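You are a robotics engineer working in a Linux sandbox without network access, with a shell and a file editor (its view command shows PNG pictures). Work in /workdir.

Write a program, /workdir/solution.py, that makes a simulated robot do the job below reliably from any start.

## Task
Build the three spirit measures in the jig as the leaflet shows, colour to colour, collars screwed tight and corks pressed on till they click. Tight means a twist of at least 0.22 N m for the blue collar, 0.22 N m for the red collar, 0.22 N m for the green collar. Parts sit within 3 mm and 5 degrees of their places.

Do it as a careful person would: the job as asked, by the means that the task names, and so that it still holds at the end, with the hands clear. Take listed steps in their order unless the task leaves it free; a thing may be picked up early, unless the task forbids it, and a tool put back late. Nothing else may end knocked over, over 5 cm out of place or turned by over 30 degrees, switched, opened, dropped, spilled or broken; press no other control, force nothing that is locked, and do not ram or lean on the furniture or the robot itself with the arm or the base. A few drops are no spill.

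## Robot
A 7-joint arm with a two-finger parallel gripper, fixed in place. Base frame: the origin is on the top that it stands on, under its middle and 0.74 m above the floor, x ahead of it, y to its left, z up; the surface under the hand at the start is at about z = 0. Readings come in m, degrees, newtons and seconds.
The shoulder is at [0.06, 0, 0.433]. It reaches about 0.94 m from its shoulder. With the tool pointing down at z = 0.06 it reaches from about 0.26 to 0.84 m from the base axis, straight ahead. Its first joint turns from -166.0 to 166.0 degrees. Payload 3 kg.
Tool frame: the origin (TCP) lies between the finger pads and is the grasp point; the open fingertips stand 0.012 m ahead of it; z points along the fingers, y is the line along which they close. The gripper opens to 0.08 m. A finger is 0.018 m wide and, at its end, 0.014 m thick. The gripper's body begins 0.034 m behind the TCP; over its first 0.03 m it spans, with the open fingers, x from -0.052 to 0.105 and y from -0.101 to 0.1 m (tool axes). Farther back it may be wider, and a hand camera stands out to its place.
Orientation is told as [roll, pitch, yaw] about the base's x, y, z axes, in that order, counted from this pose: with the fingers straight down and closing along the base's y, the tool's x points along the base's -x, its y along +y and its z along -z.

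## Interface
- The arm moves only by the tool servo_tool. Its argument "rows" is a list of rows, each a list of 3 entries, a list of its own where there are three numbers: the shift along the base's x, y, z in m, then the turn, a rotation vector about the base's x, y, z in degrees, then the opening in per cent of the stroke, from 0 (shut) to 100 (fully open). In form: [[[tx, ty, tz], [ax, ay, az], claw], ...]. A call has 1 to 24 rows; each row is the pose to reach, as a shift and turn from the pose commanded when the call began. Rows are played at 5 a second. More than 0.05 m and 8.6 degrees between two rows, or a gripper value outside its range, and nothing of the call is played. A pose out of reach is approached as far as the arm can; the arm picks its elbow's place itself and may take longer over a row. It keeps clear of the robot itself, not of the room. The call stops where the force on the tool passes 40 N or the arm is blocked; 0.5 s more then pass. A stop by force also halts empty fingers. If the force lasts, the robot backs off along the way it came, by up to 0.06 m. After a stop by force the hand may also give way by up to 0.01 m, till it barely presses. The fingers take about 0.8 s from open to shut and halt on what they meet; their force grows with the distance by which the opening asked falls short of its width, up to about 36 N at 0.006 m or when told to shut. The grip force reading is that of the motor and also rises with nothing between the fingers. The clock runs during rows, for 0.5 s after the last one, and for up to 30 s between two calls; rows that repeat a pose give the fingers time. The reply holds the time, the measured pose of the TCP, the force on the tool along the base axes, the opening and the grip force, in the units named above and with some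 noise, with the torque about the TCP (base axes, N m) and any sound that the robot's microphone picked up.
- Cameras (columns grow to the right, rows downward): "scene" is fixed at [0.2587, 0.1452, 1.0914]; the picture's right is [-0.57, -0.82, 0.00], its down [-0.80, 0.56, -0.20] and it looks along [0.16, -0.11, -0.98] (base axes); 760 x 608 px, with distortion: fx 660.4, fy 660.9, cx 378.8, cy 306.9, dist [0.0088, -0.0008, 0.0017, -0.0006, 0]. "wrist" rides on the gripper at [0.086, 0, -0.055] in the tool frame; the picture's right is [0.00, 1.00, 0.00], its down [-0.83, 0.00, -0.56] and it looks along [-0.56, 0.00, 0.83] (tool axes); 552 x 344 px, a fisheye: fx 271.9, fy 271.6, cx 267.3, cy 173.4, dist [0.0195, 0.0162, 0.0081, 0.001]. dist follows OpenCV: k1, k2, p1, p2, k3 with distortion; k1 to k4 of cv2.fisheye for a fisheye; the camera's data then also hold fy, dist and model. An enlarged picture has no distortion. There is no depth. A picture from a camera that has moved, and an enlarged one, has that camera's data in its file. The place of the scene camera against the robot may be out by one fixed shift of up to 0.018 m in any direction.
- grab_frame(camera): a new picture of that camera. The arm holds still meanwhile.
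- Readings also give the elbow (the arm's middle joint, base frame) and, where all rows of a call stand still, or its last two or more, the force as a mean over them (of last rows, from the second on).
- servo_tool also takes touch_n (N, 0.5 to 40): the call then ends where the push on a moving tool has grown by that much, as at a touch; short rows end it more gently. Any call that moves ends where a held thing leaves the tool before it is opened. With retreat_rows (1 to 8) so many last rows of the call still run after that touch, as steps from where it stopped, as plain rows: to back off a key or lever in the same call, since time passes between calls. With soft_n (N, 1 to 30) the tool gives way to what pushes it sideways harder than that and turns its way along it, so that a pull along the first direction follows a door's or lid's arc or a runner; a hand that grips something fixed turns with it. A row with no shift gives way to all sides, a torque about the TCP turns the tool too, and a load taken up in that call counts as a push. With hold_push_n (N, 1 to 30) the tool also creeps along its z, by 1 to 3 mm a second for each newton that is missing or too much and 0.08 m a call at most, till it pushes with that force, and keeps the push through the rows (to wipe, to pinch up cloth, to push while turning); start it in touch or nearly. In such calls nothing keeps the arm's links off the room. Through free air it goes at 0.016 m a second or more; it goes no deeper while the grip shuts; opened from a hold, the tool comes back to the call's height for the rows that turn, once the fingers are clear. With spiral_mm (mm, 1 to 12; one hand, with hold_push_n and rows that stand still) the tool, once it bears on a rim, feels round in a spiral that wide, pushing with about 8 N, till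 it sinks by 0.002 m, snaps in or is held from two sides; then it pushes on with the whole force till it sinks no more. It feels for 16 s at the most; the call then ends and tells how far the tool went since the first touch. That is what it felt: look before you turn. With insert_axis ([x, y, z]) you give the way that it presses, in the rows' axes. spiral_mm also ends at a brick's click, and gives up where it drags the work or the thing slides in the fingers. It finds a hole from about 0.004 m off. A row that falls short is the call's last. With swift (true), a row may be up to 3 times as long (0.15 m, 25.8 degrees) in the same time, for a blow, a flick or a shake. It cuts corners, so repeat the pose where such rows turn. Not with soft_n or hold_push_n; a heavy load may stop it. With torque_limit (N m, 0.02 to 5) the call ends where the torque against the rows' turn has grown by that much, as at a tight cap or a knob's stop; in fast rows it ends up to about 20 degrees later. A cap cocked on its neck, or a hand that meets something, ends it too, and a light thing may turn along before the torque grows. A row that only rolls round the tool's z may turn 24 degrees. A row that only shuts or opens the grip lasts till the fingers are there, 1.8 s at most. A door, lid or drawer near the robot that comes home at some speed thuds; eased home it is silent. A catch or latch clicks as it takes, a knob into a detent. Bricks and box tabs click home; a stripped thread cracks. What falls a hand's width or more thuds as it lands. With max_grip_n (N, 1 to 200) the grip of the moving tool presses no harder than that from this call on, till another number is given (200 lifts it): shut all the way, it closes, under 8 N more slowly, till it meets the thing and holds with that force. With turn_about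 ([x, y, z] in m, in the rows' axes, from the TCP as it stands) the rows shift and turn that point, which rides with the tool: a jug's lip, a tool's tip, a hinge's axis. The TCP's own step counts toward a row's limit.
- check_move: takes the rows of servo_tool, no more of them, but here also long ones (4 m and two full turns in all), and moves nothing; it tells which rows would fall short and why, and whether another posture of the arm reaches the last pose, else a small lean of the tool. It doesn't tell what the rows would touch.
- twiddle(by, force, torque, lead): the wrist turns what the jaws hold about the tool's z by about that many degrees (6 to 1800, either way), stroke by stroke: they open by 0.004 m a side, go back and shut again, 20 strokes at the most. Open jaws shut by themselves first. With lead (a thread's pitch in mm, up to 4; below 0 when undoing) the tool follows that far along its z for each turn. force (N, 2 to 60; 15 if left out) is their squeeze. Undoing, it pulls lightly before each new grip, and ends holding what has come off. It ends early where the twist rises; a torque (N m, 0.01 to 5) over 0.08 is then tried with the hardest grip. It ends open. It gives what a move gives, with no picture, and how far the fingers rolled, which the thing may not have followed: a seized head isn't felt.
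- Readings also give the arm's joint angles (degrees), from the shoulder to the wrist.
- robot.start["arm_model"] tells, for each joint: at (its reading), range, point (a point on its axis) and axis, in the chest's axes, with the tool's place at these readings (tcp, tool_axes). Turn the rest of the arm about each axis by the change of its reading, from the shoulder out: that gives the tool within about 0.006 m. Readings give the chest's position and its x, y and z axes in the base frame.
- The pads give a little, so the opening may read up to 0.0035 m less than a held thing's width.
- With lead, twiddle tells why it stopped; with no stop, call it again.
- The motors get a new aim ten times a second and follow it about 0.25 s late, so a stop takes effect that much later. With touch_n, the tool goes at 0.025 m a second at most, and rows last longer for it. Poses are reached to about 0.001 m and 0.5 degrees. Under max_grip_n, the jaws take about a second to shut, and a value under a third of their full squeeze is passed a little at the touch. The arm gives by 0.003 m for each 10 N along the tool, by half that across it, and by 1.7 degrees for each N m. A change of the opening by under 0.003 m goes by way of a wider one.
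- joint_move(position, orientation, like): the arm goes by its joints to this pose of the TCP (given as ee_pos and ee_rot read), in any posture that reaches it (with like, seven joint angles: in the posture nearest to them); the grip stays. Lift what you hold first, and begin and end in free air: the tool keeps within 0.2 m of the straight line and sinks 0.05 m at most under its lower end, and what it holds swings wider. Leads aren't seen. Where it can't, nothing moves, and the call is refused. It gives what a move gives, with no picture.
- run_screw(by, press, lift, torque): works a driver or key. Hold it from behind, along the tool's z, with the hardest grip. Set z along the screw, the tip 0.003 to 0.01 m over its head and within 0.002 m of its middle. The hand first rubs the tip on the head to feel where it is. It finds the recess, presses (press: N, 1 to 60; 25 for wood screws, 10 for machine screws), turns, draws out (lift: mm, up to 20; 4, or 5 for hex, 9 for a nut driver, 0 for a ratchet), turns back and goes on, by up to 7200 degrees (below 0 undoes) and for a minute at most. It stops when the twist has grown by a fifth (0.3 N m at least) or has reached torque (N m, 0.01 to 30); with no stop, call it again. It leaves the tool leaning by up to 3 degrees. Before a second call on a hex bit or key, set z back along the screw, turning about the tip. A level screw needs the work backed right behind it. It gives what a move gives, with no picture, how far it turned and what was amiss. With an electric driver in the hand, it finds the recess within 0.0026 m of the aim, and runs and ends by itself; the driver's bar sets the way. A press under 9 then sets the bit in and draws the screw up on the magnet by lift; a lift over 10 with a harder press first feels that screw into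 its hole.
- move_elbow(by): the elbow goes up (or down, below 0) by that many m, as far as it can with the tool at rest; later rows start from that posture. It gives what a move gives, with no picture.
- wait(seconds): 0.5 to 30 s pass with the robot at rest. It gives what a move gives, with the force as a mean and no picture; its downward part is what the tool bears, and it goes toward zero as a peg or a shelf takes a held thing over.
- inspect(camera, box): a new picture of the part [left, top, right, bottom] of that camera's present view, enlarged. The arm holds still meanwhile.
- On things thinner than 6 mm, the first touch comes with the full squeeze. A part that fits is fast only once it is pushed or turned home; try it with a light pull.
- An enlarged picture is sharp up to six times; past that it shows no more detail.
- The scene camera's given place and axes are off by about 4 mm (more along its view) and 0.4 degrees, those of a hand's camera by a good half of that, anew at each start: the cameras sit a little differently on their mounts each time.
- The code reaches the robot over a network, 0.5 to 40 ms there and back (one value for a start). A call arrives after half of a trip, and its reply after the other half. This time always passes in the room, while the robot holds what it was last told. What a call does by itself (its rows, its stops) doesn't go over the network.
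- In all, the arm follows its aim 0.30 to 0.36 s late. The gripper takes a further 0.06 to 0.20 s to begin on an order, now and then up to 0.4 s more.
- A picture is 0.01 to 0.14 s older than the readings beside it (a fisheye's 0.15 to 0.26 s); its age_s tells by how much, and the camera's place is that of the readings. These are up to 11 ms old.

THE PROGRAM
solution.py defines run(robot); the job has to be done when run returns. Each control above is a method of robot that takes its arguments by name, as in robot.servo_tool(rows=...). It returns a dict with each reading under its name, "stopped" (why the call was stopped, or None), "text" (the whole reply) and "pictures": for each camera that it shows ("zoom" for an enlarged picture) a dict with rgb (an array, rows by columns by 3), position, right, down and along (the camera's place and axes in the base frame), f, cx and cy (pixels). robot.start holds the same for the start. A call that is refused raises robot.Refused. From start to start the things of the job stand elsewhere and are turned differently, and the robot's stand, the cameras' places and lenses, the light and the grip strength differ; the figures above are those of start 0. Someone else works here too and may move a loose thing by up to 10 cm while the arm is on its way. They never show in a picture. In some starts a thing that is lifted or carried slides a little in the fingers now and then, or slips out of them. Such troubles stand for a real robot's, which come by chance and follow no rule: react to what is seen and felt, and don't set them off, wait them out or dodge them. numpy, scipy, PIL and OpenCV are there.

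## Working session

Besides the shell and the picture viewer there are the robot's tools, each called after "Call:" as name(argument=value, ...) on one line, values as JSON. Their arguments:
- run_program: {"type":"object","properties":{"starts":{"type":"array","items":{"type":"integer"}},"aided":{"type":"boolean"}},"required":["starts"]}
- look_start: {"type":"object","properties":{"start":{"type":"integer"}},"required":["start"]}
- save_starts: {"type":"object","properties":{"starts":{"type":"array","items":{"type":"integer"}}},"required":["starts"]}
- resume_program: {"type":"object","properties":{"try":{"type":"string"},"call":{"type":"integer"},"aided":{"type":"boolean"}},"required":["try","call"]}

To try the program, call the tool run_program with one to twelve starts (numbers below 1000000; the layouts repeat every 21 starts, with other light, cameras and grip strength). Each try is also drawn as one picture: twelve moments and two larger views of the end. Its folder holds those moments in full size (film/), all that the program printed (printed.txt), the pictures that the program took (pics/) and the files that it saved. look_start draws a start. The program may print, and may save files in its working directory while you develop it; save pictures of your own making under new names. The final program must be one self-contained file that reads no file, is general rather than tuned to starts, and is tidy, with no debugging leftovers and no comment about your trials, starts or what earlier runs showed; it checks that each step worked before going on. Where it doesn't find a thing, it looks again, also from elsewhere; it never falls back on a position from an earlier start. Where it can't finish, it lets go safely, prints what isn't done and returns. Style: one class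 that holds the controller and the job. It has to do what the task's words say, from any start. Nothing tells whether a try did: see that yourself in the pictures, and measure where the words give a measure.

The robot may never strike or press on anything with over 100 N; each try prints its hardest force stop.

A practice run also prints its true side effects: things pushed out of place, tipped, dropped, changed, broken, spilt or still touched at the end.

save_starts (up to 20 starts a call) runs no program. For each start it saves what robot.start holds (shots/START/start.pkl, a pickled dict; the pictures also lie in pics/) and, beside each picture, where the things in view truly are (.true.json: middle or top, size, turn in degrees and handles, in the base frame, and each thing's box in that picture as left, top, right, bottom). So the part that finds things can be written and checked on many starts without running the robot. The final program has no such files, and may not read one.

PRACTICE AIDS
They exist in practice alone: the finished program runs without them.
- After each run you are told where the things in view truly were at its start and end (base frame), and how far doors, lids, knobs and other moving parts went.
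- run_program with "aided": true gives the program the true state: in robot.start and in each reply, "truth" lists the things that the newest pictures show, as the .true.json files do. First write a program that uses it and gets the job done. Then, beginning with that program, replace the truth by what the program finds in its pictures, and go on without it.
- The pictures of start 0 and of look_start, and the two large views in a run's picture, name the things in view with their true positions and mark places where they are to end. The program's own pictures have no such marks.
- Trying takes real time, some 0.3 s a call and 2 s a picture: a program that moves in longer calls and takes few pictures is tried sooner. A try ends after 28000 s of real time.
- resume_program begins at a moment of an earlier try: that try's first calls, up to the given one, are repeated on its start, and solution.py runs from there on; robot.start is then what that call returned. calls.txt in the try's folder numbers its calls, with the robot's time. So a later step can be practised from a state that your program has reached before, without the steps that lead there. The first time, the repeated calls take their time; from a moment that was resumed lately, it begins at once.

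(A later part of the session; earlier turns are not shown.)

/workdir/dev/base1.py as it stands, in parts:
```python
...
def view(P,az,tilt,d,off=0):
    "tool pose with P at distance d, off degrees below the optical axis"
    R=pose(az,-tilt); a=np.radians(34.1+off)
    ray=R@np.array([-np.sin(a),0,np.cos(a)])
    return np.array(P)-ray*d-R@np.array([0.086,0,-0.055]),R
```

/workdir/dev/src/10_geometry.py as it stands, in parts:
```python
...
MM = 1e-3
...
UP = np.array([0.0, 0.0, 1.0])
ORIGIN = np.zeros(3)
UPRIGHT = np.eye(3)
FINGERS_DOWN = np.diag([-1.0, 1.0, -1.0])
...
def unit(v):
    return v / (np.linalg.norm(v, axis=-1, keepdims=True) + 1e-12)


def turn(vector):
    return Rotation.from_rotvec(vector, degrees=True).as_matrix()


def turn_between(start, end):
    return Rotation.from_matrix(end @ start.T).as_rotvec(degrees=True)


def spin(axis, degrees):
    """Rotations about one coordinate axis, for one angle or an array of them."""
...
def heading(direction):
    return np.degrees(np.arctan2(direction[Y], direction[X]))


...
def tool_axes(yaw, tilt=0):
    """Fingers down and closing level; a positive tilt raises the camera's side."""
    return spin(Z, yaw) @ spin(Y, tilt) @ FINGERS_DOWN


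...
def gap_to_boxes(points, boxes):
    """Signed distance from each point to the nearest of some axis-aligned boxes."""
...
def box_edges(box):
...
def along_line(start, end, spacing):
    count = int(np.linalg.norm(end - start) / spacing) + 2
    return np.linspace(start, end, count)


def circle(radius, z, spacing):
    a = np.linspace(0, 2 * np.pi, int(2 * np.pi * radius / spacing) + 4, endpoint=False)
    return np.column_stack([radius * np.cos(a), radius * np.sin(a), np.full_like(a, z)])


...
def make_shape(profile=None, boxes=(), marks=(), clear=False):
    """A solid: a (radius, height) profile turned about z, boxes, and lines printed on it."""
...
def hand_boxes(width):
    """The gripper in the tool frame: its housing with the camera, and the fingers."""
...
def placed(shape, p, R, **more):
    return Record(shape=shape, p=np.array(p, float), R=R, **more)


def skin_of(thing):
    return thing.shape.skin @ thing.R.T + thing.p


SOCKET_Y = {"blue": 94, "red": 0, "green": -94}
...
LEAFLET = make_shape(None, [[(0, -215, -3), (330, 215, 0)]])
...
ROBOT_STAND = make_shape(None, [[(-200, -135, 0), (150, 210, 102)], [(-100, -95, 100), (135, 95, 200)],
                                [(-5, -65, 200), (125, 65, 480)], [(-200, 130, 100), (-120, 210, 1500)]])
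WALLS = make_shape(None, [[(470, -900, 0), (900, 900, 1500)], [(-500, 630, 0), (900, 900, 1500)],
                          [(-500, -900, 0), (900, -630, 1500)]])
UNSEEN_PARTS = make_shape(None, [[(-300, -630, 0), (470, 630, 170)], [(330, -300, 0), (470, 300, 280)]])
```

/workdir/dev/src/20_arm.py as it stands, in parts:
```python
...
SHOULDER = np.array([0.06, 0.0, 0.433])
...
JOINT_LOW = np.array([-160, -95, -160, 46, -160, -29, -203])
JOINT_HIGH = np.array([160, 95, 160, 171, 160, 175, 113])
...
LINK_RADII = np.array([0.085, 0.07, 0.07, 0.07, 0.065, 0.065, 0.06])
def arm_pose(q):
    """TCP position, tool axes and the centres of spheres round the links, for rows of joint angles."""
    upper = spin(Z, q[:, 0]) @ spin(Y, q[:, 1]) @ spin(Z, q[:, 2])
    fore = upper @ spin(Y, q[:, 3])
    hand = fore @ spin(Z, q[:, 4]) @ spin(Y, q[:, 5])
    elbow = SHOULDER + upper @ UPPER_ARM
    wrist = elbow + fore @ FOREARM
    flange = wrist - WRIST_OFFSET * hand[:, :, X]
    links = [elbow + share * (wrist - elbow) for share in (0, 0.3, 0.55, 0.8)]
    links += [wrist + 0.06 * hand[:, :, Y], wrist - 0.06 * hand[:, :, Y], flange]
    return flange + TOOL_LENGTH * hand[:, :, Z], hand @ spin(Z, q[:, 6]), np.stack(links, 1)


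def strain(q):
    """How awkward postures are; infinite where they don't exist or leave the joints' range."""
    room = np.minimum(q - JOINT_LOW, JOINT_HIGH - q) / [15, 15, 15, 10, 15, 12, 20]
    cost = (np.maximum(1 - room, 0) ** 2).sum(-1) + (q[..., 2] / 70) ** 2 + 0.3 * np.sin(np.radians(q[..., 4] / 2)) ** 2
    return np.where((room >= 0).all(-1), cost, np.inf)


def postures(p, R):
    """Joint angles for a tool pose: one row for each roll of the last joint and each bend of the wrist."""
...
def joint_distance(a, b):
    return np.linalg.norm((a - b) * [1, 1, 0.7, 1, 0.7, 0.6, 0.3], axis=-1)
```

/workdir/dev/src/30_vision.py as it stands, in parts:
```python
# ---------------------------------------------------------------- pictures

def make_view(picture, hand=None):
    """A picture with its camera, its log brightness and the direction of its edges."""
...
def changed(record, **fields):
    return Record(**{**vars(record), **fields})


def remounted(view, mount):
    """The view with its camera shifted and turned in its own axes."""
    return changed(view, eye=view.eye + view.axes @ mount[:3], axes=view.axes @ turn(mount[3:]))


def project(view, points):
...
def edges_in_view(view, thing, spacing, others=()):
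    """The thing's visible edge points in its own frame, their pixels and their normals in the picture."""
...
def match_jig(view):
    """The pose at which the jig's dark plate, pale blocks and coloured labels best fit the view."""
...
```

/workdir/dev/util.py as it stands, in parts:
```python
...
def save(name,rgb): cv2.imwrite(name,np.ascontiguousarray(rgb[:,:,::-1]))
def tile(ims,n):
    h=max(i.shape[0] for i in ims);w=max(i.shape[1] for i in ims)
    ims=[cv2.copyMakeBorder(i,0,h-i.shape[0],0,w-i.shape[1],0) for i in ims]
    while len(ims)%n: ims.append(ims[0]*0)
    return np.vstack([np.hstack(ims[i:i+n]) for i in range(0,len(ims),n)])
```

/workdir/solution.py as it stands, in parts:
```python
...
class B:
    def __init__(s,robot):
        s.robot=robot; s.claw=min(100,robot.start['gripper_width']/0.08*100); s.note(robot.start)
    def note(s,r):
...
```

```bash
cd /workdir/dev/src && cat > 50_motion.py <<'EOF'
# ---------------------------------------------------------------- the controller and the job

class MeasureBuilder:
    """Drives the arm, keeps a model of the table and works through the leaflet."""

    def __init__(self, robot):
        self.robot = robot
        self.random = np.random.default_rng(1)
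        self.stand = placed(ROBOT_STAND, ORIGIN, UPRIGHT)
        self.fixtures = [self.stand]
        self.jig = None
        self.loose = []
        self.stacks = {colour: [] for colour in SOCKET_Y}
        self.load = None
        self.mount = np.zeros(6)
        self.note(robot.start)
        self.opening = min(self.width, FULL_OPENING)
        lens = make_view(robot.grab_frame(camera="wrist")["pictures"]["wrist"])
        self.lens = changed(lens, eye=(lens.eye - self.p) @ self.R, axes=self.R.T @ lens.axes)

    # ------------------------------------------------------------ moving

    def note(self, reply):
        self.reply = reply
        self.p = np.array(reply["ee_pos"], float)
        self.R = Rotation.from_euler("xyz", reply["ee_rot"], degrees=True).as_matrix() @ FINGERS_DOWN
        self.joints = np.array(reply["joint angles"], float)
        self.width = reply["gripper_width"]

    def row(self, shift=ORIGIN, swing=ORIGIN):
        return [shift.tolist(), swing.tolist(), float(100 * self.opening / FULL_OPENING)]

    def servo(self, p, R=None, step=0.03, **options):
        """Moves the tool along a straight line; tells whether the robot ended the move early."""
        shift, swing = p - self.p, ORIGIN if R is None else turn_between(self.R, R)
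        count = min(23, int(max(np.linalg.norm(shift) / step, np.linalg.norm(swing) / 8)) + 1)
        rows = [self.row(shift * share, swing * share) for share in np.arange(1, count + 1) / count]
        self.note(self.robot.servo_tool(rows=rows + rows[-1:], **options))
        self.check_load()
        return bool(self.reply["stopped"])

    def move(self, p, R=None, step=0.03):
        """A straight move that has to arrive."""
        if self.servo(p, R, step):
            raise RuntimeError(f"a move was stopped: {self.reply['stopped']}")
        if np.linalg.norm(p - self.p) > 6 * MM:
            raise RuntimeError("a move fell short")

    def settle(self, p, R, tolerance):
        """Creeps up on a pose, since the joints stick a little."""
        for _ in range(15):
            error, twist = p - self.p, turn_between(self.R, R)
            if np.hypot(error[X], error[Y]) < tolerance and abs(error[Z]) < 2 * tolerance and max(abs(twist)) < 0.6:
                return
            if self.servo(self.p + error / 2, turn(twist / 2) @ self.R):
                raise RuntimeError(f"a move was stopped: {self.reply['stopped']}")

    def set_opening(self, opening):
        self.opening = opening
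        self.note(self.robot.servo_tool(rows=[self.row()] * 2))

    def check_load(self):
        if self.load is not None and self.width < self.load.width - 3 * MM:
            kind, self.load = self.load.kind, None
            raise RuntimeError(f"the {kind} slipped out of the fingers")

    # ------------------------------------------------------------ planning

    def parts(self):
        return self.loose + [part for stack in self.stacks.values() for part in stack]

    def clearance(self, q, width, ignore=()):
        """For each row of joint angles, how far the arm, the hand and its load stay from everything else."""
        p, R, links = arm_pose(q)
        boxes = hand_boxes(width)
        hand = np.vstack([along_line(*edge, 15 * MM) for box in boxes for edge in box_edges(box)])
        load = np.empty((0, 3)) if self.load is None else skin_of(self.load)
        points = np.vstack([hand, load]) @ R.transpose(0, 2, 1) + p[:, None]
        at_tip = np.r_[hand[:, Z] > -25 * MM, np.ones(len(load))]
        gap = (points[..., Z] + 15 * MM * at_tip).min(axis=1)
        for fixture in self.fixtures:
            solid = fixture.shape.boxes
            gap = np.minimum(gap, gap_to_boxes((points - fixture.p) @ fixture.R, solid).min(axis=1))
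            gap = np.minimum(gap, (gap_to_boxes((links - fixture.p) @ fixture.R, solid) - LINK_RADII).min(axis=1))
        others = [skin_of(part) for part in self.parts() if not any(part is skipped for skipped in ignore)]
        if others:
            others = cKDTree(np.vstack(others))
            gap = np.minimum(gap, (others.query(links)[0] - LINK_RADII).min(axis=1))
            if len(load):
                gap = np.minimum(gap, others.query(points[:, len(hand):])[0].min(axis=1) - 3 * MM)
            for i, near in enumerate(others.query_ball_point(p - 0.05 * R[:, :, Z], 0.17)):
                gap[i] = gap_to_boxes((others.data[near] - p[i]) @ R[i], boxes).min(initial=gap[i])
        return gap

    def rank(self, options, width, ignore=(), wanted=25 * MM):
        """The options whose path of poses the arm can follow without touching anything, best first."""
        feasible = []
        for option in options:
            q = np.stack([postures(p, R) for p, R in option.path])
            cost = strain(q).max(axis=0) + np.nan_to_num(joint_distance(q[0], self.joints)) / 150
            if np.isfinite(cost.min()):
                q = q[:, cost.argmin()]
                gap = self.clearance(q, width, ignore).min()
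                if gap > 2 * MM:
                    cost = option.cost + cost.min() + 6 * max(1 - gap / wanted, 0) ** 2
                    feasible.append(changed(option, joints=q[0], gap=gap, cost=cost))
        return sorted(feasible, key=lambda option: option.cost)

    def waypoints(self, start, goal):
        """Postures to pass through: above both ends of a journey, and scattered between them."""
        points = []
        for end in (start, goal):
            (p,), (R,), _ = arm_pose(end[None])
            inward = np.array([SHOULDER[X] - p[X], -p[Y], 0])
            inward -= 0.5 * unit(inward)
            for rise, share in ((0.05, 0), (0.1, 0), (0.16, 0), (0.08, 0.3), (0.16, 0.3), (0.25, 0.5), (0.25, 1)):
                q = postures(p + rise * UP + share * inward, R)
                q = q[np.isfinite(strain(q))]
                if len(q):
                    points.append(q[joint_distance(q, end).argmin()])
        shares = self.random.uniform(0, 1, (40, 1))
        scattered = start + shares * (goal - start) + self.random.normal(0, [20, 20, 20, 20, 25, 20, 20], (40, 7))
        return np.vstack([*points, np.clip(scattered, JOINT_LOW, JOINT_HIGH)])

    def route(self, goal):
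        """The shortest chain of postures to the goal that keeps clear of everything, or None."""
        nodes = np.vstack([self.joints, goal, self.waypoints(self.joints, goal)])
        ends, end_gaps = arm_pose(nodes[:2])[0], self.clearance(nodes[:2], self.width)

        def clear(q):
            away = np.linalg.norm(arm_pose(q)[0][:, None] - ends, axis=-1)
            needed = (np.minimum(0.6 * end_gaps, end_gaps - MM) + 0.15 * away).min(axis=1)
            return self.clearance(q, self.width) >= np.minimum(needed, 0.05)

        nodes = nodes[clear(nodes)]
        lengths = joint_distance(nodes[:, None], nodes[None]) + 10
        checked = set()
        for _ in range(150):
            distances, before = shortest_path(lengths, directed=False, indices=1, return_predecessors=True)
            if not np.isfinite(distances[0]):
                break
            chain = [0]
            while chain[-1] != 1:
                chain.append(before[chain[-1]])
            for a, b in zip(chain, chain[1:]):
                if (a, b) not in checked:
                    if not clear(np.linspace(nodes[a], nodes[b], int(lengths[a, b] / 2.5))).all():
                        lengths[a, b] = lengths[b, a] = np.inf
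                        break
                    checked.add((a, b))
            else:
                return nodes[chain]
        return None

    def follow(self, chain):
        """Goes through the postures in hops short enough to stay on the lines between them."""
        for start, end in zip(chain, chain[1:]):
            for q in np.linspace(start, end, int(joint_distance(start, end) / 60) + 2)[1:]:
                (p,), (R,), _ = arm_pose(q[None])
                angles = Rotation.from_matrix(R @ FINGERS_DOWN).as_euler("xyz", degrees=True)
                self.note(self.robot.joint_move(position=p.tolist(), orientation=angles.tolist(), like=q.tolist()))
                self.check_load()
                if self.reply["stopped"]:
                    raise RuntimeError(f"a move was stopped: {self.reply['stopped']}")
                if joint_distance(self.joints, q) > 30:
                    return False
        return True

    def go_to_best(self, ranked):
        """Travels to the start of the first option that can be reached, and returns that option."""
        for option in ranked[:8]:
            chain = self.route(option.joints)
            try:
                if chain is not None and self.follow(chain):
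                    return option
            except self.robot.Refused:
                continue
        raise RuntimeError("the arm found no free way")

    # ------------------------------------------------------------ looking

    def frame(self, camera):
        picture = self.robot.grab_frame(camera=camera)["pictures"][camera]
        return make_view(picture, (self.p, self.R, self.width) if camera == "wrist" else None)

    def zoom(self, target, span):
        """An enlarged wrist picture that shows about span to each side of the target."""
        target = (target - self.p) @ self.R
        half = self.lens.focal[X] * np.arctan(span / np.linalg.norm(target - self.lens.eye))
        half = np.clip(half, 30, self.lens.size[Y] / 2)
        middle = np.clip(project(self.lens, target), half, self.lens.size - half)
        box = [int(edge) for edge in (*(middle - half), *(middle + half))]
        picture = self.robot.inspect(camera="wrist", box=box)["pictures"]["zoom"]
        return remounted(make_view(picture, (self.p, self.R, self.width)), self.mount)

    def look_at(self, target, distance, span, slants=(0, 15), bearings=range(0, 360, 30)):
        """Takes a picture of the target from a distance, with the line of sight slanted from the vertical."""
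        options = []
        for slant in slants:
            for bearing in bearings:
                R = tool_axes(bearing, CAMERA_PITCH - slant)
                eye = target + distance * spin(Z, bearing) @ spin(Y, -slant) @ UP
                sight = np.linspace(target + 0.03 * UP, eye, 20)
                blocked = any(gap_to_boxes((sight - f.p) @ f.R, f.shape.boxes).min() < 0.01
                              for f in self.fixtures if f.shape in (ROBOT_STAND, LEAFLET))
                options.append(Record(path=[(eye - R @ self.lens.eye, R)], cost=abs(slant - slants[0]) / 20 + 3 * blocked))
        self.go_to_best(self.rank(options, self.width, wanted=0.06))
        return self.zoom(target, span)

EOF
cat > 45_consts.py <<'EOF'
FULL_OPENING = 0.08
CAMERA_PITCH = 29


EOF
cat > /workdir/dev/exp_survey.py <<'EOF'
    def run(self):
        import pickle,time
        self.move(np.r_[self.p[:2], 0.45])
        views=[self.frame("scene"), self.frame("wrist")]
        jigs=[match_jig(v) for v in views]; print([(j.p,heading(j.R[:,0]),j.match) for j in jigs])
        jig=max(jigs,key=lambda j:j.match); self.jig=jig
        self.fixtures=[self.stand,placed(WALLS,jig.p,jig.R),placed(UNSEEN_PARTS,jig.p,jig.R)]
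        yaw=heading(jig.R[:,0]); cal=[]
        for b,d,sl in ((0,0.35,(0,15)),(90,0.36,(10,20,0)),(180,0.36,(10,20,0)),(270,0.36,(10,20,0)),(0,0.48,(35,25,15))):
            t=time.time()
            try: cal.append(self.look_at(jig.p,d,0.17,sl,yaw+b+np.array([0,-25,25])))
            except RuntimeError as e: print('fail',b,e)
            print('cal',b,self.reply['t'],self.joints,round(time.time()-t,1))
        sur=[]
        for x,y in ((0.17,-0.36),(-0.08,-0.36),(0.17,-0.12),(-0.08,-0.12),(-0.08,0.12),(0.17,0.12),(0.17,0.36),(-0.08,0.36)):
            t=time.time(); P=jig.p+jig.R@[x,y,0]
            out=P-SHOULDER*[1,1,0]; r=np.linalg.norm(out); P=P+unit(out)*max(0.24-r,0)
            try: sur.append(self.look_at(P,0.46,0.23,(0,15,30)))
            except RuntimeError as e: print('fail',x,y,e)
            print('sur',x,y,self.reply['t'],self.joints,round(time.time()-t,1))
        lf=self.look_at(jig.p+jig.R@[0.33,0,0.1],0.55,0.3,(35,25),yaw+180+np.array([0,-25,25]))
        s=make_view(self.robot.grab_frame(camera='scene')['pictures']['scene'])
        uv=project(s,self.p-0.06*self.R[:,2]); 
        try: hv=make_view(self.robot.inspect(camera='scene',box=[int(max(uv[0]-130,0)),int(max(uv[1]-104,0)),int(min(uv[0]+130,760)),int(min(uv[1]+104,608))])['pictures']['zoom'])
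        except self.robot.Refused: hv=None
        def slim(v):
            if v is None: return None
            d=dict(vars(v)); d['rgb']=v.rgb.astype(np.uint8); del d['tone'],d['grain']; return d
        pickle.dump(dict(first=[slim(v) for v in views],cal=[slim(v) for v in cal],sur=[slim(v) for v in sur],leaf=slim(lf),hand=slim(hv),scene=slim(s),pose=(self.p,self.R,self.width,self.joints),jig=(jig.p,jig.R),truth=list(TRUTH.values())),open('survey.pkl','wb'))

TRUTH={}
class Spy:
    def __init__(s,r): s.r=r; s.start=r.start; s.Refused=r.Refused; s.see(r.start)
    def see(s,rep):
        T=rep.get('truth') or []
        if isinstance(T,dict): T=T.get('things') or sum((v if isinstance(v,list) else v.get('things',[]) for v in T.values()),[])
        for t in T:
            if 'centre' in t: TRUTH[t['name'],tuple(t['centre'])]=t
    def __getattr__(s,n):
        f=getattr(s.r,n)
        def g(**k):
            try: rep=f(**k)
            except s.r.Refused as e: print('REFUSED',n,e); raise
            if n=='joint_move' and abs(np.array(rep['joint angles'])-k['like']).max()>6: print('  like',np.round(k['like']),rep['joint angles'])
            s.see(rep); return rep
        return g
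def run(robot):
    MeasureBuilder(Spy(robot)).run()
EOF
cd /workdir/dev; cat src/10_geometry.py src/20_arm.py src/30_vision.py src/45_consts.py src/50_motion.py exp_survey.py > ../solution.py; python -c "
import sys; sys.path.insert(0,'/workdir'); import solution"
```

```text
(no output)
```

Call:
run_program(starts=[0], aided=true)

```text
start 0: the program crashed; ended at 54 s after 34 calls; force stops 0; side effects: none; picture: runs/014_start0/film.png
truly, at the start (base frame, m): blue valve body middle [0.66, 0.263, 0.075], turned 61.0 degrees; seal ring middle [0.453, -0.079, 0.004], turned 134.0 degrees; plunger middle [0.832, 0.21, 0.013], turned 18.0 degrees; sight tube middle [0.273, -0.138, 0.022], turned -71.0 degrees; red valve body middle [0.614, 0.185, 0.082], turned -105.0 degrees; seal ring middle [0.563, 0.032, 0.004], turned 152.0 degrees; plunger middle [0.503, -0.003, 0.013], turned -3.0 degrees; sight tube middle [0.332, -0.256, 0.022], turned -150.0 degrees; spacer ring middle [0.171, -0.242, 0.011], turned 8.0 degrees; green valve body middle [0.697, 0.098, 0.075], turned 35.0 degrees; seal ring middle [0.486, 0.267, 0.004], turned 146.0 degrees; plunger middle [0.412, 0.194, 0.013], turned -152.0 degrees; sight tube middle [0.294, -0.326, 0.022], turned 22.0 degrees; blue collar middle [0.313, 0.169, 0.007], turned 29.0 degrees; blue cork middle [0.422, -0.171, 0.015], turned -133.0 degrees; red collar middle [0.532, -0.127, 0.007], turned 142.0 degrees
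truly, at the end (base frame, m): blue valve body middle [0.66, 0.263, 0.075], turned 61.0 degrees; seal ring middle [0.453, -0.079, 0.004], turned 134.0 degrees; plunger middle [0.832, 0.21, 0.013], turned 18.0 degrees; sight tube middle [0.273, -0.138, 0.022], turned -71.0 degrees; red valve body middle [0.614, 0.185, 0.082], turned -105.0 degrees; seal ring middle [0.563, 0.032, 0.004], turned 152.0 degrees; plunger middle [0.503, -0.003, 0.013], turned -3.0 degrees; sight tube middle [0.332, -0.256, 0.022], turned -150.0 degrees; spacer ring middle [0.171, -0.242, 0.011], turned 8.0 degrees; green valve body middle [0.697, 0.098, 0.075], turned 35.0 degrees; seal ring middle [0.486, 0.267, 0.004], turned 146.0 degrees; plunger middle [0.412, 0.194, 0.013], turned -152.0 degrees; sight tube middle [0.294, -0.326, 0.022], turned 22.0 degrees; blue collar middle [0.313, 0.169, 0.007], turned 29.0 degrees; blue cork middle [0.422, -0.171, 0.015], turned -133.0 degrees; red collar middle [0.532, -0.127, 0.007], turned 142.0 degrees
[(array([0.39 , 0.018, 0.   ]), np.float64(-44.00000000000002), 0.829973042011261), (array([0.402, 0.03 , 0.   ]), np.float64(-44.00000000000002), 0.7425861358642578)]
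cal 0 10.8 [-36.8  -6.7  22.9 153.2  31.9  55.5  31. ] 4.9
cal 90 13.2 [ -7.4 -11.5  13.1 154.9  -3.1  54.6 -13.9] 2.7
cal 180 15.8 [ 13.3 -21.6  -6.5 168.6 -39.3  34.6 -70.9] 2.7
cal 270 20.4 [ -26.9   -5.7   15.3  151.5 -145.8  -21.3  -63.1] 4.1
cal 0 27.3 [ 13.7 -36.4  26.6 163.3  12.   52.3  97. ] 4.9
sur 0.17 -0.36 34.2 [-43.6 -13.3   0.3 143.4 -31.4  62.8 -55.5] 5.8
sur -0.08 -0.36 36.3 [-58.7 -30.2  -5.1 155.9 -17.9  80.  -25.1] 3.2
sur 0.17 -0.12 39.0 [-24.9 -24.6  13.7 155.9 -32.2  46.4 -80. ] 2.9
sur -0.08 -0.12 42.0 [  1.2 -25.8   7.3 152.1  -8.1  80.5 -19.9] 3.3
sur -0.08 0.12 45.3 [ -4.2 -14.7  10.1 143.8  31.2  67.5  48.9] 3.4
sur 0.17 0.12 47.6 [ -7.1   7.   -8.2 119.6  32.   65.8  58. ] 3.2
sur 0.17 0.36 50.2 [ 0.9 31.5  1.9 85.3 31.  65.2 78.7] 3.5
sur -0.08 0.36 53.5 [11.6 31.5 13.1 83.3 16.2 83.8 49.7] 3.6
Traceback (most recent call last):
  File "solution.py", line 711, in run
    MeasureBuilder(Spy(robot)).run()
    ~~~~~~~~~~~~~~~~~~~~~~~~~~~~~~^^
  File "solution.py", line 684, in run
    lf=self.look_at(jig.p+jig.R@[0.33,0,0.1],0.55,0.3,(35,25),yaw+180+np.array([0,-25,25]))
  File "solution.py", line 661, in look_at
    self.go_to_best(self.rank(options, self.width, wanted=0.06))
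    ~~~~~~~~~~~~~~~^^^^^^^^^^^^^^^^^^^^^^^^^^^^^^^^^^^^^^^^^^^^^
  File "solution.py", line 632, in go_to_best
    raise RuntimeError("the arm found no free way")
RuntimeError: the arm found no free way
```

```bash
cd /workdir/dev; python - <<'EOF'
s=open('exp_survey.py').read()
s=s.replace("lf=self.look_at(jig.p+jig.R@[0.33,0,0.1],0.55,0.3,(35,25),yaw+180+np.array([0,-25,25]))","lf=self.look_at(jig.p+jig.R@[0.33,0,0.1],0.5,0.3,(35,25,10),yaw+np.array([0,-25,25,-50,50]))")
s=s.replace("print('cal',b,self.reply['t'],self.joints,round(time.time()-t,1))","").replace("print('sur',x,y,self.reply['t'],self.joints,round(time.time()-t,1))","")
s=s.replace("print([(j.p,heading(j.R[:,0]),j.match) for j in jigs])","print([round(j.match,2) for j in jigs])")
open('exp_survey.py','w').write(s)
EOF
cat src/10_geometry.py src/20_arm.py src/30_vision.py src/45_consts.py src/50_motion.py exp_survey.py > ../solution.py
```

```text
(no output)
```

Call:
run_program(starts=[0,1,2,3,4,5,6,7,8,9], aided=true)

```text
start 0: the program ran to its end; ended at 57 s after 38 calls; force stops 0; side effects: none; picture: runs/015_start0/film.png
truly, at the start (base frame, m): blue valve body middle [0.66, 0.263, 0.075], turned 61.0 degrees; seal ring middle [0.453, -0.079, 0.004], turned 134.0 degrees; plunger middle [0.832, 0.21, 0.013], turned 18.0 degrees; sight tube middle [0.273, -0.138, 0.022], turned -71.0 degrees; red valve body middle [0.614, 0.185, 0.082], turned -105.0 degrees; seal ring middle [0.563, 0.032, 0.004], turned 152.0 degrees; plunger middle [0.503, -0.003, 0.013], turned -3.0 degrees; sight tube middle [0.332, -0.256, 0.022], turned -150.0 degrees; spacer ring middle [0.171, -0.242, 0.011], turned 8.0 degrees; green valve body middle [0.697, 0.098, 0.075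], turned 35.0 degrees; seal ring middle [0.486, 0.267, 0.004], turned 146.0 degrees; plunger middle [0.412, 0.194, 0.013], turned -152.0 degrees; sight tube middle [0.294, -0.326, 0.022], turned 22.0 degrees; blue collar middle [0.313, 0.169, 0.007], turned 29.0 degrees; blue cork middle [0.422, -0.171, 0.015], turned -133.0 degrees; red collar middle [0.532, -0.127, 0.007], turned 142.0 degrees
truly, at the end (base frame, m): blue valve body middle [0.66, 0.263, 0.075], turned 61.0 degrees; seal ring middle [0.453, -0.079, 0.004], turned 134.0 degrees; plunger middle [0.832, 0.21, 0.013], turned 18.0 degrees; sight tube middle [0.273, -0.138, 0.022], turned -71.0 degrees; red valve body middle [0.614, 0.185, 0.082], turned -105.0 degrees; seal ring middle [0.563, 0.032, 0.004], turned 152.0 degrees; plunger middle [0.503, -0.003, 0.013], turned -3.0 degrees; sight tube middle [0.332, -0.256, 0.022], turned -150.0 degrees; spacer ring middle [0.171, -0.242, 0.011], turned 8.0 degrees; green valve body middle [0.697, 0.098, 0.075], turned 35.0 degrees; seal ring middle [0.486, 0.267, 0.004], turned 146.0 degrees; plunger middle [0.412, 0.194, 0.013], turned -152.0 degrees; sight tube middle [0.294, -0.326, 0.022], turned 22.0 degrees; blue collar middle [0.313, 0.169, 0.007], turned 29.0 degrees; blue cork middle [0.422, -0.171, 0.015], turned -133.0 degrees; red collar middle [0.532, -0.127, 0.007], turned 142.0 degrees
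[0.83, 0.74]

start 1: the program ran to its end; ended at 55 s after 37 calls; force stops 0; side effects: none; picture: runs/015_start1/film.png
truly, at the start (base frame, m): blue valve body middle [0.413, 0.428, 0.075], turned 48.0 degrees; seal ring middle [0.549, 0.557, 0.004], turned -37.0 degrees; plunger middle [0.259, 0.783, 0.013], turned 26.0 degrees; sight tube middle [0.244, 0.02, 0.022], turned 85.0 degrees; red valve body middle [0.349, 0.794, 0.082], turned -1.0 degrees; seal ring middle [0.152, 0.652, 0.004], turned -92.0 degrees; plunger middle [0.071, 0.73, 0.013], turned -37.0 degrees; sight tube middle [0.463, 0.268, 0.022], turned 154.0 degrees; spacer ring middle [0.385, 0.335, 0.011], turned -31.0 degrees; green valve body middle [0.259, 0.479, 0.075], turned 79.0 degrees; seal ring middle [0.447, 0.551, 0.004], turned -46.0 degrees; plunger middle [0.264, 0.567, 0.013], turned 165.0 degrees; sight tube middle [0.539, 0.0, 0.022], turned -165.0 degrees; blue collar middle [0.259, -0.073, 0.007], turned 136.0 degrees; blue cork middle [0.366, -0.044, 0.015], turned 40.0 degrees; red collar middle [0.35, -0.152, 0.007], turned 149.0 degrees
truly, at the end (base frame, m): blue valve body middle [0.413, 0.428, 0.075], turned 48.0 degrees; seal ring middle [0.549, 0.557, 0.004], turned -37.0 degrees; plunger middle [0.259, 0.783, 0.013], turned 26.0 degrees; sight tube middle [0.244, 0.02, 0.022], turned 85.0 degrees; red valve body middle [0.349, 0.794, 0.082], turned -1.0 degrees; seal ring middle [0.152, 0.652, 0.004], turned -92.0 degrees; plunger middle [0.071, 0.73, 0.013], turned -37.0 degrees; sight tube middle [0.463, 0.268, 0.022], turned 154.0 degrees; spacer ring middle [0.385, 0.335, 0.011], turned -31.0 degrees; green valve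 body middle [0.259, 0.479, 0.075], turned 79.0 degrees; seal ring middle [0.447, 0.551, 0.004], turned -46.0 degrees; plunger middle [0.264, 0.567, 0.013], turned 165.0 degrees; sight tube middle [0.539, 0.0, 0.022], turned -165.0 degrees; blue collar middle [0.259, -0.073, 0.007], turned 136.0 degrees; blue cork middle [0.366, -0.044, 0.015], turned 40.0 degrees; red collar middle [0.35, -0.152, 0.007], turned 149.0 degrees
[0.81, 0.28]

start 2: the program ran to its end; ended at 50 s after 36 calls; force stops 0; side effects: none; picture: runs/015_start2/film.png
truly, at the start (base frame, m): blue valve body middle [0.556, 0.557, 0.075], turned -84.0 degrees; seal ring middle [0.404, 0.255, 0.004], turned -97.0 degrees; plunger middle [0.334, 0.408, 0.013], turned 42.0 degrees; sight tube middle [0.47, 0.304, 0.022], turned 156.0 degrees; red valve body middle [0.378, 0.667, 0.082], turned 180.0 degrees; seal ring middle [0.578, 0.645, 0.004], turned -175.0 degrees; plunger middle [0.224, 0.621, 0.013], turned 135.0 degrees; sight tube middle [0.33, -0.228, 0.022], turned 24.0 degrees; spacer ring middle [0.338, 0.332, 0.011], turned -71.0 degrees; green valve body middle [0.39, 0.564, 0.075], turned -50.0 degrees; seal ring middle [0.394, 0.48, 0.004], turned 19.0 degrees; plunger middle [0.155, 0.658, 0.013], turned -11.0 degrees; sight tube middle [0.47, 0.11, 0.022], turned -19.0 degrees; blue collar middle [0.299, -0.045, 0.007], turned 139.0 degrees; blue cork middle [0.29, 0.114, 0.015], turned 108.0 degrees; red collar middle [0.436, 0.021, 0.007], turned 71.0 degrees
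truly, at the end (base frame, m): blue valve body middle [0.556, 0.557, 0.075], turned -84.0 degrees; seal ring middle [0.404, 0.255, 0.004], turned -97.0 degrees; plunger middle [0.334, 0.408, 0.013], turned 42.0 degrees; sight tube middle [0.47, 0.304, 0.022], turned 156.0 degrees; red valve body middle [0.378, 0.667, 0.082], turned 180.0 degrees; seal ring middle [0.578, 0.645, 0.004], turned -175.0 degrees; plunger middle [0.224, 0.621, 0.013], turned 135.0 degrees; sight tube middle [0.33, -0.228, 0.022], turned 24.0 degrees; spacer ring middle [0.338, 0.332, 0.011], turned -71.0 degrees; green valve body middle [0.39, 0.564, 0.075], turned -50.0 degrees; seal ring middle [0.394, 0.48, 0.004], turned 19.0 degrees; plunger middle [0.155, 0.658, 0.013], turned -11.0 degrees; sight tube middle [0.47, 0.11, 0.022], turned -19.0 degrees; blue collar middle [0.299, -0.045, 0.007], turned 139.0 degrees; blue cork middle [0.29, 0.114, 0.015], turned 108.0 degrees; red collar middle [0.436, 0.021, 0.007], turned 71.0 degrees
[0.76, 0.84]

start 3: the program ran to its end; ended at 53 s after 36 calls; force stops 0; side effects: none; picture: runs/015_start3/film.png
truly, at the start (base frame, m): blue valve body middle [0.607, -0.042, 0.075], turned 97.0 degrees; seal ring middle [0.31, 0.121, 0.004], turned -86.0 degrees; plunger middle [0.509, -0.095, 0.013], turned -41.0 degrees; sight tube middle [0.19, -0.378, 0.022], turned -95.0 degrees; red valve body middle [0.853, 0.075, 0.082], turned 168.0 degrees; seal ring middle [0.629, 0.198, 0.004], turned -88.0 degrees; plunger middle [0.536, 0.048, 0.013], turned 5.0 degrees; sight tube middle [0.214, -0.225, 0.022], turned -6.0 degrees; spacer ring middle [0.311, -0.23, 0.011], turned 21.0 degrees; green valve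 body middle [0.703, 0.065, 0.075], turned 48.0 degrees; seal ring middle [0.373, 0.254, 0.004], turned -155.0 degrees; plunger middle [0.487, 0.293, 0.013], turned -142.0 degrees; sight tube middle [0.394, -0.173, 0.022], turned -41.0 degrees; blue collar middle [0.43, -0.117, 0.007], turned -62.0 degrees; blue cork middle [0.396, -0.266, 0.015], turned 177.0 degrees; red collar middle [0.278, -0.145, 0.007], turned -1.0 degrees
truly, at the end (base frame, m): blue valve body middle [0.607, -0.042, 0.075], turned 97.0 degrees; seal ring middle [0.31, 0.121, 0.004], turned -86.0 degrees; plunger middle [0.509, -0.095, 0.013], turned -41.0 degrees; sight tube middle [0.19, -0.378, 0.022], turned -95.0 degrees; red valve body middle [0.853, 0.075, 0.082], turned 168.0 degrees; seal ring middle [0.629, 0.198, 0.004], turned -88.0 degrees; plunger middle [0.536, 0.048, 0.013], turned 5.0 degrees; sight tube middle [0.214, -0.225, 0.022], turned -6.0 degrees; spacer ring middle [0.311, -0.23, 0.011], turned 21.0 degrees; green valve body middle [0.703, 0.065, 0.075], turned 48.0 degrees; seal ring middle [0.373, 0.254, 0.004], turned -155.0 degrees; plunger middle [0.487, 0.293, 0.013], turned -142.0 degrees; sight tube middle [0.394, -0.173, 0.022], turned -41.0 degrees; blue collar middle [0.43, -0.117, 0.007], turned -62.0 degrees; blue cork middle [0.396, -0.266, 0.015], turned 177.0 degrees; red collar middle [0.278, -0.145, 0.007], turned -1.0 degrees
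[0.38, 0.62]
  like [-24.   8.  11. 118.  30.  64.  61.] [-17.9, 8.1, 4.5, 118.1, 30.7, 64.5, 60.5]

start 4: the program ran to its end; ended at 56 s after 41 calls; force stops 0; side effects: none; picture: runs/015_start4/film.png
truly, at the start (base frame, m): blue valve body middle [0.008, 0.419, 0.075], turned -177.0 degrees; seal ring middle [0.074, 0.298, 0.004], turned 101.0 degrees; plunger middle [0.375, 0.155, 0.013], turned 180.0 degrees; sight tube middle [0.485, 0.16, 0.022], turned -57.0 degrees; red valve body middle [0.16, 0.601, 0.082], turned 55.0 degrees; plunger middle [0.135, 0.435, 0.013], turned -4.0 degrees; sight tube middle [0.402, 0.247, 0.022], turned 109.0 degrees; spacer ring middle [0.251, -0.042, 0.011], turned 67.0 degrees; green valve body middle [-0.143, 0.304, 0.075], turned 39.0 degrees; seal ring middle [0.308, 0.312, 0.004], turned -150.0 degrees; plunger middle [-0.001, 0.522, 0.013], turned 129.0 degrees; sight tube middle [0.559, 0.004, 0.022], turned -127.0 degrees; blue collar middle [0.336, -0.104, 0.007], turned 42.0 degrees; blue cork middle [0.642, 0.072, 0.015], turned 68.0 degrees; red collar middle [0.597, -0.064, 0.007], turned 112.0 degrees; red cork middle [0.687, 0.008, 0.015], turned 53.0 degrees
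truly, at the end (base frame, m): blue valve body middle [0.008, 0.419, 0.075], turned -177.0 degrees; seal ring middle [0.074, 0.298, 0.004], turned 101.0 degrees; plunger middle [0.375, 0.155, 0.013], turned 180.0 degrees; sight tube middle [0.485, 0.16, 0.022], turned -57.0 degrees; red valve body middle [0.16, 0.601, 0.082], turned 55.0 degrees; seal ring middle [0.027, 0.246, 0.004], turned 128.0 degrees; plunger middle [0.135, 0.435, 0.013], turned -4.0 degrees; sight tube middle [0.402, 0.247, 0.022], turned 109.0 degrees; spacer ring middle [0.251, -0.042, 0.011], turned 67.0 degrees; green valve body middle [-0.143, 0.304, 0.075], turned 39.0 degrees; seal ring middle [0.308, 0.312, 0.004], turned -150.0 degrees; plunger middle [-0.001, 0.522, 0.013], turned 129.0 degrees; sight tube middle [0.559, 0.004, 0.022], turned -127.0 degrees; blue collar middle [0.336, -0.104, 0.007], turned 42.0 degrees; blue cork middle [0.642, 0.072, 0.015], turned 68.0 degrees; red collar middle [0.597, -0.064, 0.007], turned 112.0 degrees
[0.73, 0.36]

start 5: the program ran to its end; ended at 62 s after 42 calls; force stops 0; side effects: none; picture: runs/015_start5/film.png
truly, at the start (base frame, m): blue valve body middle [0.572, 0.043, 0.075], turned 139.0 degrees; seal ring middle [0.596, -0.069, 0.004], turned -111.0 degrees; plunger middle [0.508, 0.174, 0.013], turned -64.0 degrees; sight tube middle [0.08, -0.41, 0.022], turned 12.0 degrees; red valve body middle [0.781, 0.02, 0.082], turned -130.0 degrees; seal ring middle [0.686, 0.247, 0.004], turned 131.0 degrees; plunger middle [0.459, -0.053, 0.013], turned -54.0 degrees; sight tube middle [0.185, -0.204, 0.022], turned 63.0 degrees; spacer ring middle [0.413, -0.117, 0.011], turned -98.0 degrees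; green valve body middle [0.637, 0.152, 0.075], turned -101.0 degrees; seal ring middle [0.643, 0.308, 0.004], turned -40.0 degrees; plunger middle [0.566, 0.199, 0.013], turned -167.0 degrees; sight tube middle [0.276, -0.311, 0.022], turned 173.0 degrees; blue collar middle [0.129, -0.266, 0.007], turned 9.0 degrees; blue cork middle [0.417, -0.206, 0.015], turned 52.0 degrees; red collar middle [0.264, 0.104, 0.007], turned 34.0 degrees
truly, at the end (base frame, m): blue valve body middle [0.572, 0.043, 0.075], turned 139.0 degrees; seal ring middle [0.596, -0.069, 0.004], turned -111.0 degrees; plunger middle [0.508, 0.174, 0.013], turned -64.0 degrees; sight tube middle [0.08, -0.41, 0.022], turned 12.0 degrees; red valve body middle [0.781, 0.02, 0.082], turned -130.0 degrees; seal ring middle [0.686, 0.247, 0.004], turned 131.0 degrees; plunger middle [0.459, -0.053, 0.013], turned -54.0 degrees; sight tube middle [0.185, -0.204, 0.022], turned 63.0 degrees; spacer ring middle [0.413, -0.117, 0.011], turned -98.0 degrees; green valve body middle [0.637, 0.152, 0.075], turned -101.0 degrees; seal ring middle [0.643, 0.308, 0.004], turned -40.0 degrees; plunger middle [0.566, 0.199, 0.013], turned -167.0 degrees; sight tube middle [0.276, -0.311, 0.022], turned 173.0 degrees; blue collar middle [0.129, -0.266, 0.007], turned 9.0 degrees; blue cork middle [0.417, -0.206, 0.015], turned 52.0 degrees; red collar middle [0.264, 0.104, 0.007], turned 34.0 degrees
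[0.83, 0.75]

start 6: the program ran to its end; ended at 51 s after 38 calls; force stops 0; side effects: none; picture: runs/015_start6/film.png
truly, at the start (base frame, m): blue valve body middle [0.269, 0.575, 0.075], turned -33.0 degrees; seal ring middle [0.407, 0.166, 0.004], turned 135.0 degrees; plunger middle [0.499, 0.598, 0.013], turned -117.0 degrees; sight tube middle [0.465, -0.119, 0.022], turned -24.0 degrees; red valve body middle [0.448, 0.474, 0.082], turned 66.0 degrees; seal ring middle [0.079, 0.425, 0.004], turned 164.0 degrees; plunger middle [0.151, 0.255, 0.013], turned -25.0 degrees; sight tube middle [0.319, -0.004, 0.022], turned -89.0 degrees; spacer ring middle [0.386, 0.061, 0.011], turned -51.0 degrees; green valve body middle [0.049, 0.334, 0.075], turned -111.0 degrees; seal ring middle [0.314, 0.408, 0.004], turned 18.0 degrees; plunger middle [0.204, 0.459, 0.013], turned 174.0 degrees; sight tube middle [0.344, -0.08, 0.022], turned -25.0 degrees; blue collar middle [0.242, -0.043, 0.007], turned -63.0 degrees; blue cork middle [0.373, 0.282, 0.015], turned -167.0 degrees; red collar middle [0.32, -0.184, 0.007], turned 175.0 degrees
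truly, at the end (base frame, m): blue valve body middle [0.269, 0.575, 0.075], turned -33.0 degrees; seal ring middle [0.407, 0.166, 0.004], turned 135.0 degrees; plunger middle [0.499, 0.598, 0.013], turned -117.0 degrees; sight tube middle [0.465, -0.119, 0.022], turned -24.0 degrees; red valve body middle [0.448, 0.474, 0.082], turned 66.0 degrees; seal ring middle [0.079, 0.425, 0.004], turned 164.0 degrees; plunger middle [0.151, 0.255, 0.013], turned -25.0 degrees; sight tube middle [0.319, -0.004, 0.022], turned -89.0 degrees; spacer ring middle [0.386, 0.061, 0.011], turned -51.0 degrees; green valve body middle [0.049, 0.334, 0.075], turned -111.0 degrees; seal ring middle [0.314, 0.408, 0.004], turned 18.0 degrees; plunger middle [0.204, 0.459, 0.013], turned 174.0 degrees; sight tube middle [0.344, -0.08, 0.022], turned -25.0 degrees; blue collar middle [0.242, -0.043, 0.007], turned -63.0 degrees; blue cork middle [0.373, 0.282, 0.015], turned -167.0 degrees; red collar middle [0.32, -0.184, 0.007], turned 175.0 degrees
[0.81, 0.29]

start 7: the program ran to its end; ended at 55 s after 40 calls; force stops 0; side effects: none; picture: runs/015_start7/film.png
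truly, at the start (base frame, m): blue valve body middle [0.322, 0.171, 0.075], turned -146.0 degrees; seal ring middle [0.544, 0.219, 0.004], turned 4.0 degrees; plunger middle [0.512, 0.022, 0.013], turned 93.0 degrees; sight tube middle [0.221, 0.037, 0.022], turned -167.0 degrees; red valve body middle [0.542, 0.354, 0.082], turned 165.0 degrees; seal ring middle [0.625, 0.016, 0.004], turned -50.0 degrees; plunger middle [0.634, 0.227, 0.013], turned -78.0 degrees; sight tube middle [0.233, -0.213, 0.022], turned -158.0 degrees; spacer ring middle [0.381, -0.154, 0.011], turned 105.0 degrees; green valve body middle [0.485, -0.124, 0.075], turned -172.0 degrees; seal ring middle [0.811, 0.067, 0.004], turned -109.0 degrees; plunger middle [0.778, -0.02, 0.013], turned -32.0 degrees; sight tube middle [0.338, -0.309, 0.022], turned -63.0 degrees; blue collar middle [0.134, -0.304, 0.007], turned 10.0 degrees; blue cork middle [0.268, -0.335, 0.015], turned 37.0 degrees; red collar middle [0.13, -0.197, 0.007], turned -125.0 degrees
truly, at the end (base frame, m): blue valve body middle [0.322, 0.171, 0.075], turned -146.0 degrees; seal ring middle [0.544, 0.219, 0.004], turned 4.0 degrees; plunger middle [0.512, 0.022, 0.013], turned 93.0 degrees; sight tube middle [0.221, 0.037, 0.022], turned -167.0 degrees; red valve body middle [0.542, 0.354, 0.082], turned 165.0 degrees; seal ring middle [0.625, 0.016, 0.004], turned -50.0 degrees; plunger middle [0.634, 0.227, 0.013], turned -78.0 degrees; sight tube middle [0.233, -0.213, 0.022], turned -158.0 degrees; spacer ring middle [0.381, -0.154, 0.011], turned 105.0 degrees; green valve body middle [0.485, -0.124, 0.075], turned -172.0 degrees; seal ring middle [0.811, 0.067, 0.004], turned -109.0 degrees; plunger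 middle [0.778, -0.02, 0.013], turned -32.0 degrees; sight tube middle [0.338, -0.309, 0.022], turned -63.0 degrees; blue collar middle [0.134, -0.304, 0.007], turned 10.0 degrees; blue cork middle [0.268, -0.335, 0.015], turned 37.0 degrees; red collar middle [0.13, -0.197, 0.007], turned -125.0 degrees
[0.84, 0.44]

start 8: the program ran to its end; ended at 54 s after 37 calls; force stops 0; side effects: none; picture: runs/015_start8/film.png
truly, at the start (base frame, m): blue valve body middle [0.227, 0.606, 0.075], turned 164.0 degrees; seal ring middle [0.349, 0.536, 0.004], turned 172.0 degrees; plunger middle [0.37, 0.417, 0.013], turned 129.0 degrees; sight tube middle [0.354, 0.222, 0.022], turned 90.0 degrees; red valve body middle [0.574, 0.598, 0.082], turned 131.0 degrees; seal ring middle [0.173, 0.741, 0.004], turned 10.0 degrees; plunger middle [0.141, 0.4, 0.013], turned -61.0 degrees; sight tube middle [0.156, 0.249, 0.022], turned -167.0 degrees; spacer ring middle [0.285, -0.189, 0.011], turned 27.0 degrees; green valve body middle [0.439, 0.78, 0.075], turned 96.0 degrees; seal ring middle [0.341, 0.614, 0.004], turned 150.0 degrees; plunger middle [0.351, 0.333, 0.013], turned 10.0 degrees; sight tube middle [0.556, 0.048, 0.022], turned -128.0 degrees; blue collar middle [0.333, 0.035, 0.007], turned 7.0 degrees; blue cork middle [0.398, 0.003, 0.015], turned -134.0 degrees; red collar middle [0.465, 0.134, 0.007], turned -14.0 degrees
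truly, at the end (base frame, m): blue valve body middle [0.227, 0.606, 0.075], turned 164.0 degrees; seal ring middle [0.349, 0.536, 0.004], turned 172.0 degrees; plunger middle [0.37, 0.417, 0.013], turned 129.0 degrees; sight tube middle [0.354, 0.222, 0.022], turned 90.0 degrees; red valve body middle [0.574, 0.598, 0.082], turned 131.0 degrees; seal ring middle [0.173, 0.741, 0.004], turned 10.0 degrees; plunger middle [0.141, 0.4, 0.013], turned -61.0 degrees; sight tube middle [0.156, 0.249, 0.022], turned -167.0 degrees; spacer ring middle [0.285, -0.189, 0.011], turned 27.0 degrees; green valve body middle [0.439, 0.78, 0.075], turned 96.0 degrees; seal ring middle [0.341, 0.614, 0.004], turned 150.0 degrees; plunger middle [0.351, 0.333, 0.013], turned 10.0 degrees; sight tube middle [0.556, 0.048, 0.022], turned -128.0 degrees; blue collar middle [0.333, 0.035, 0.007], turned 7.0 degrees; blue cork middle [0.398, 0.003, 0.015], turned -134.0 degrees; red collar middle [0.465, 0.134, 0.007], turned -14.0 degrees
[0.86, 0.3]

start 9: the program ran to its end; ended at 57 s after 37 calls; force stops 0; side effects: none; picture: runs/015_start9/film.png
truly, at the start (base frame, m): blue valve body middle [0.15, 0.484, 0.075], turned -122.0 degrees; seal ring middle [0.22, 0.611, 0.004], turned 19.0 degrees; plunger middle [0.363, 0.451, 0.013], turned 65.0 degrees; sight tube middle [0.146, 0.272, 0.022], turned 84.0 degrees; red valve body middle [0.449, 0.728, 0.082], turned -6.0 degrees; seal ring middle [0.456, 0.618, 0.004], turned -84.0 degrees; plunger middle [0.279, 0.755, 0.013], turned 112.0 degrees; sight tube middle [0.463, 0.171, 0.022], turned -110.0 degrees; spacer ring middle [0.397, -0.07, 0.011], turned 84.0 degrees; green valve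 body middle [0.42, 0.53, 0.075], turned 146.0 degrees; seal ring middle [0.091, 0.6, 0.004], turned 179.0 degrees; plunger middle [0.358, 0.708, 0.013], turned -49.0 degrees; sight tube middle [0.222, 0.173, 0.022], turned -143.0 degrees; blue collar middle [0.315, 0.018, 0.007], turned -54.0 degrees; blue cork middle [0.209, 0.059, 0.015], turned 120.0 degrees; red collar middle [0.358, 0.16, 0.007], turned -173.0 degrees
truly, at the end (base frame, m): blue valve body middle [0.15, 0.484, 0.075], turned -122.0 degrees; seal ring middle [0.22, 0.611, 0.004], turned 19.0 degrees; plunger middle [0.363, 0.451, 0.013], turned 65.0 degrees; sight tube middle [0.146, 0.272, 0.022], turned 84.0 degrees; red valve body middle [0.449, 0.728, 0.082], turned -6.0 degrees; seal ring middle [0.456, 0.618, 0.004], turned -84.0 degrees; plunger middle [0.279, 0.755, 0.013], turned 112.0 degrees; sight tube middle [0.463, 0.171, 0.022], turned -110.0 degrees; spacer ring middle [0.397, -0.07, 0.011], turned 84.0 degrees; green valve body middle [0.42, 0.53, 0.075], turned 146.0 degrees; seal ring middle [0.091, 0.6, 0.004], turned 179.0 degrees; plunger middle [0.358, 0.708, 0.013], turned -49.0 degrees; sight tube middle [0.222, 0.173, 0.022], turned -143.0 degrees; blue collar middle [0.315, 0.018, 0.007], turned -54.0 degrees; blue cork middle [0.209, 0.059, 0.015], turned 120.0 degrees; red collar middle [0.358, 0.16, 0.007], turned -173.0 degrees
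[0.85, 0.28]
```

```bash
ls /workdir/runs/ /workdir/runs/015_start0
```

```text
/workdir/runs/:
002_start0
003_start4
004_start6
005_start0
006_start0
007_start9
008_start0
009_start0
010_start0
011_start0
012_start0
013_start0
014_start0
015_start0
015_start1
015_start2
015_start3
015_start4
015_start5
015_start6
015_start7
015_start8
015_start9

/workdir/runs/015_start0:
calls.txt
film
film.png
pics
printed.txt
solution.py
survey.pkl
```

```bash
cd /workdir/dev; cat > data.py <<'EOF'
import sys,glob,pickle,os,time,json
src=''.join(open(f).read() for f in sorted(glob.glob('/workdir/dev/src/*.py')))
exec(compile(src,'all','exec'))
from util import save,tile
def fat(d):
    if d is None: return None
    v=make_view(dict(rgb=d['rgb'],position=d['eye'],right=d['axes'][:,0],down=d['axes'][:,1],along=d['axes'][:,2],f=d['focal'][0],fy=d['focal'][1],cx=d['centre'][0],cy=d['centre'][1],model=d['model'],dist=d['dist']),d['hand']); return v
def load(i):
    D=pickle.load(open(f'/workdir/runs/015_start{i}/survey.pkl','rb'))
    for k in('first','cal','sur'): D[k]=[fat(d) for d in D[k]]
    for k in('leaf','hand','scene'): D[k]=fat(D[k])
    return D
def draw(view,thing,spacing=1.2*MM,im=None,others=(),col=(255,255,0)):
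    _,uv,n=edges_in_view(view,thing,spacing,others)
    if im is None: im=view.rgb.astype(np.uint8).copy()
    for u in uv: cv2.circle(im,tuple(np.round(u).astype(int)),0,col,-1)
    return im
EOF
python - <<'EOF'
from data import *
ims=[]
for i in range(10):
    D=load(i); print(i,len(D['cal']),len(D['sur']),len(D['truth']),D['hand'] is not None,[t for t in D['truth'] if 'leaf' in t['name']][:1] if i<3 else '')
    if i in(1,3,4,6) and D['hand'] is not None:
        p,R,w,q=D['pose']; v=D['hand']
        # shift scene cam by jig
        sh=make_shape(None,hand_boxes(w)/MM); im=draw(v,placed(sh,p,R),2*MM)
        ims.append(im)
save('/tmp/a.png',tile(ims,2))
D=load(4); save('/tmp/b.png',cv2.resize(tile([v.rgb.astype(np.uint8) for v in D['sur']+[D['leaf']]],3),None,fx=0.8,fy=0.8,interpolation=cv2.INTER_AREA))
print([v.focal[0] for v in D['sur']])
EOF
```

```text
0 5 8 16 True []
1 5 8 16 True []
2 5 8 16 True []
3 5 8 16 True 
4 5 8 17 True 
5 5 8 16 True 
6 5 8 16 True 
7 5 8 16 True 
8 5 8 16 True 
9 5 8 16 True 
[np.float64(497.6), np.float64(498.4), np.float64(496.7), np.float64(495.3), np.float64(497.6), np.float64(495.3), np.float64(496.2), np.float64(497.6)]
```

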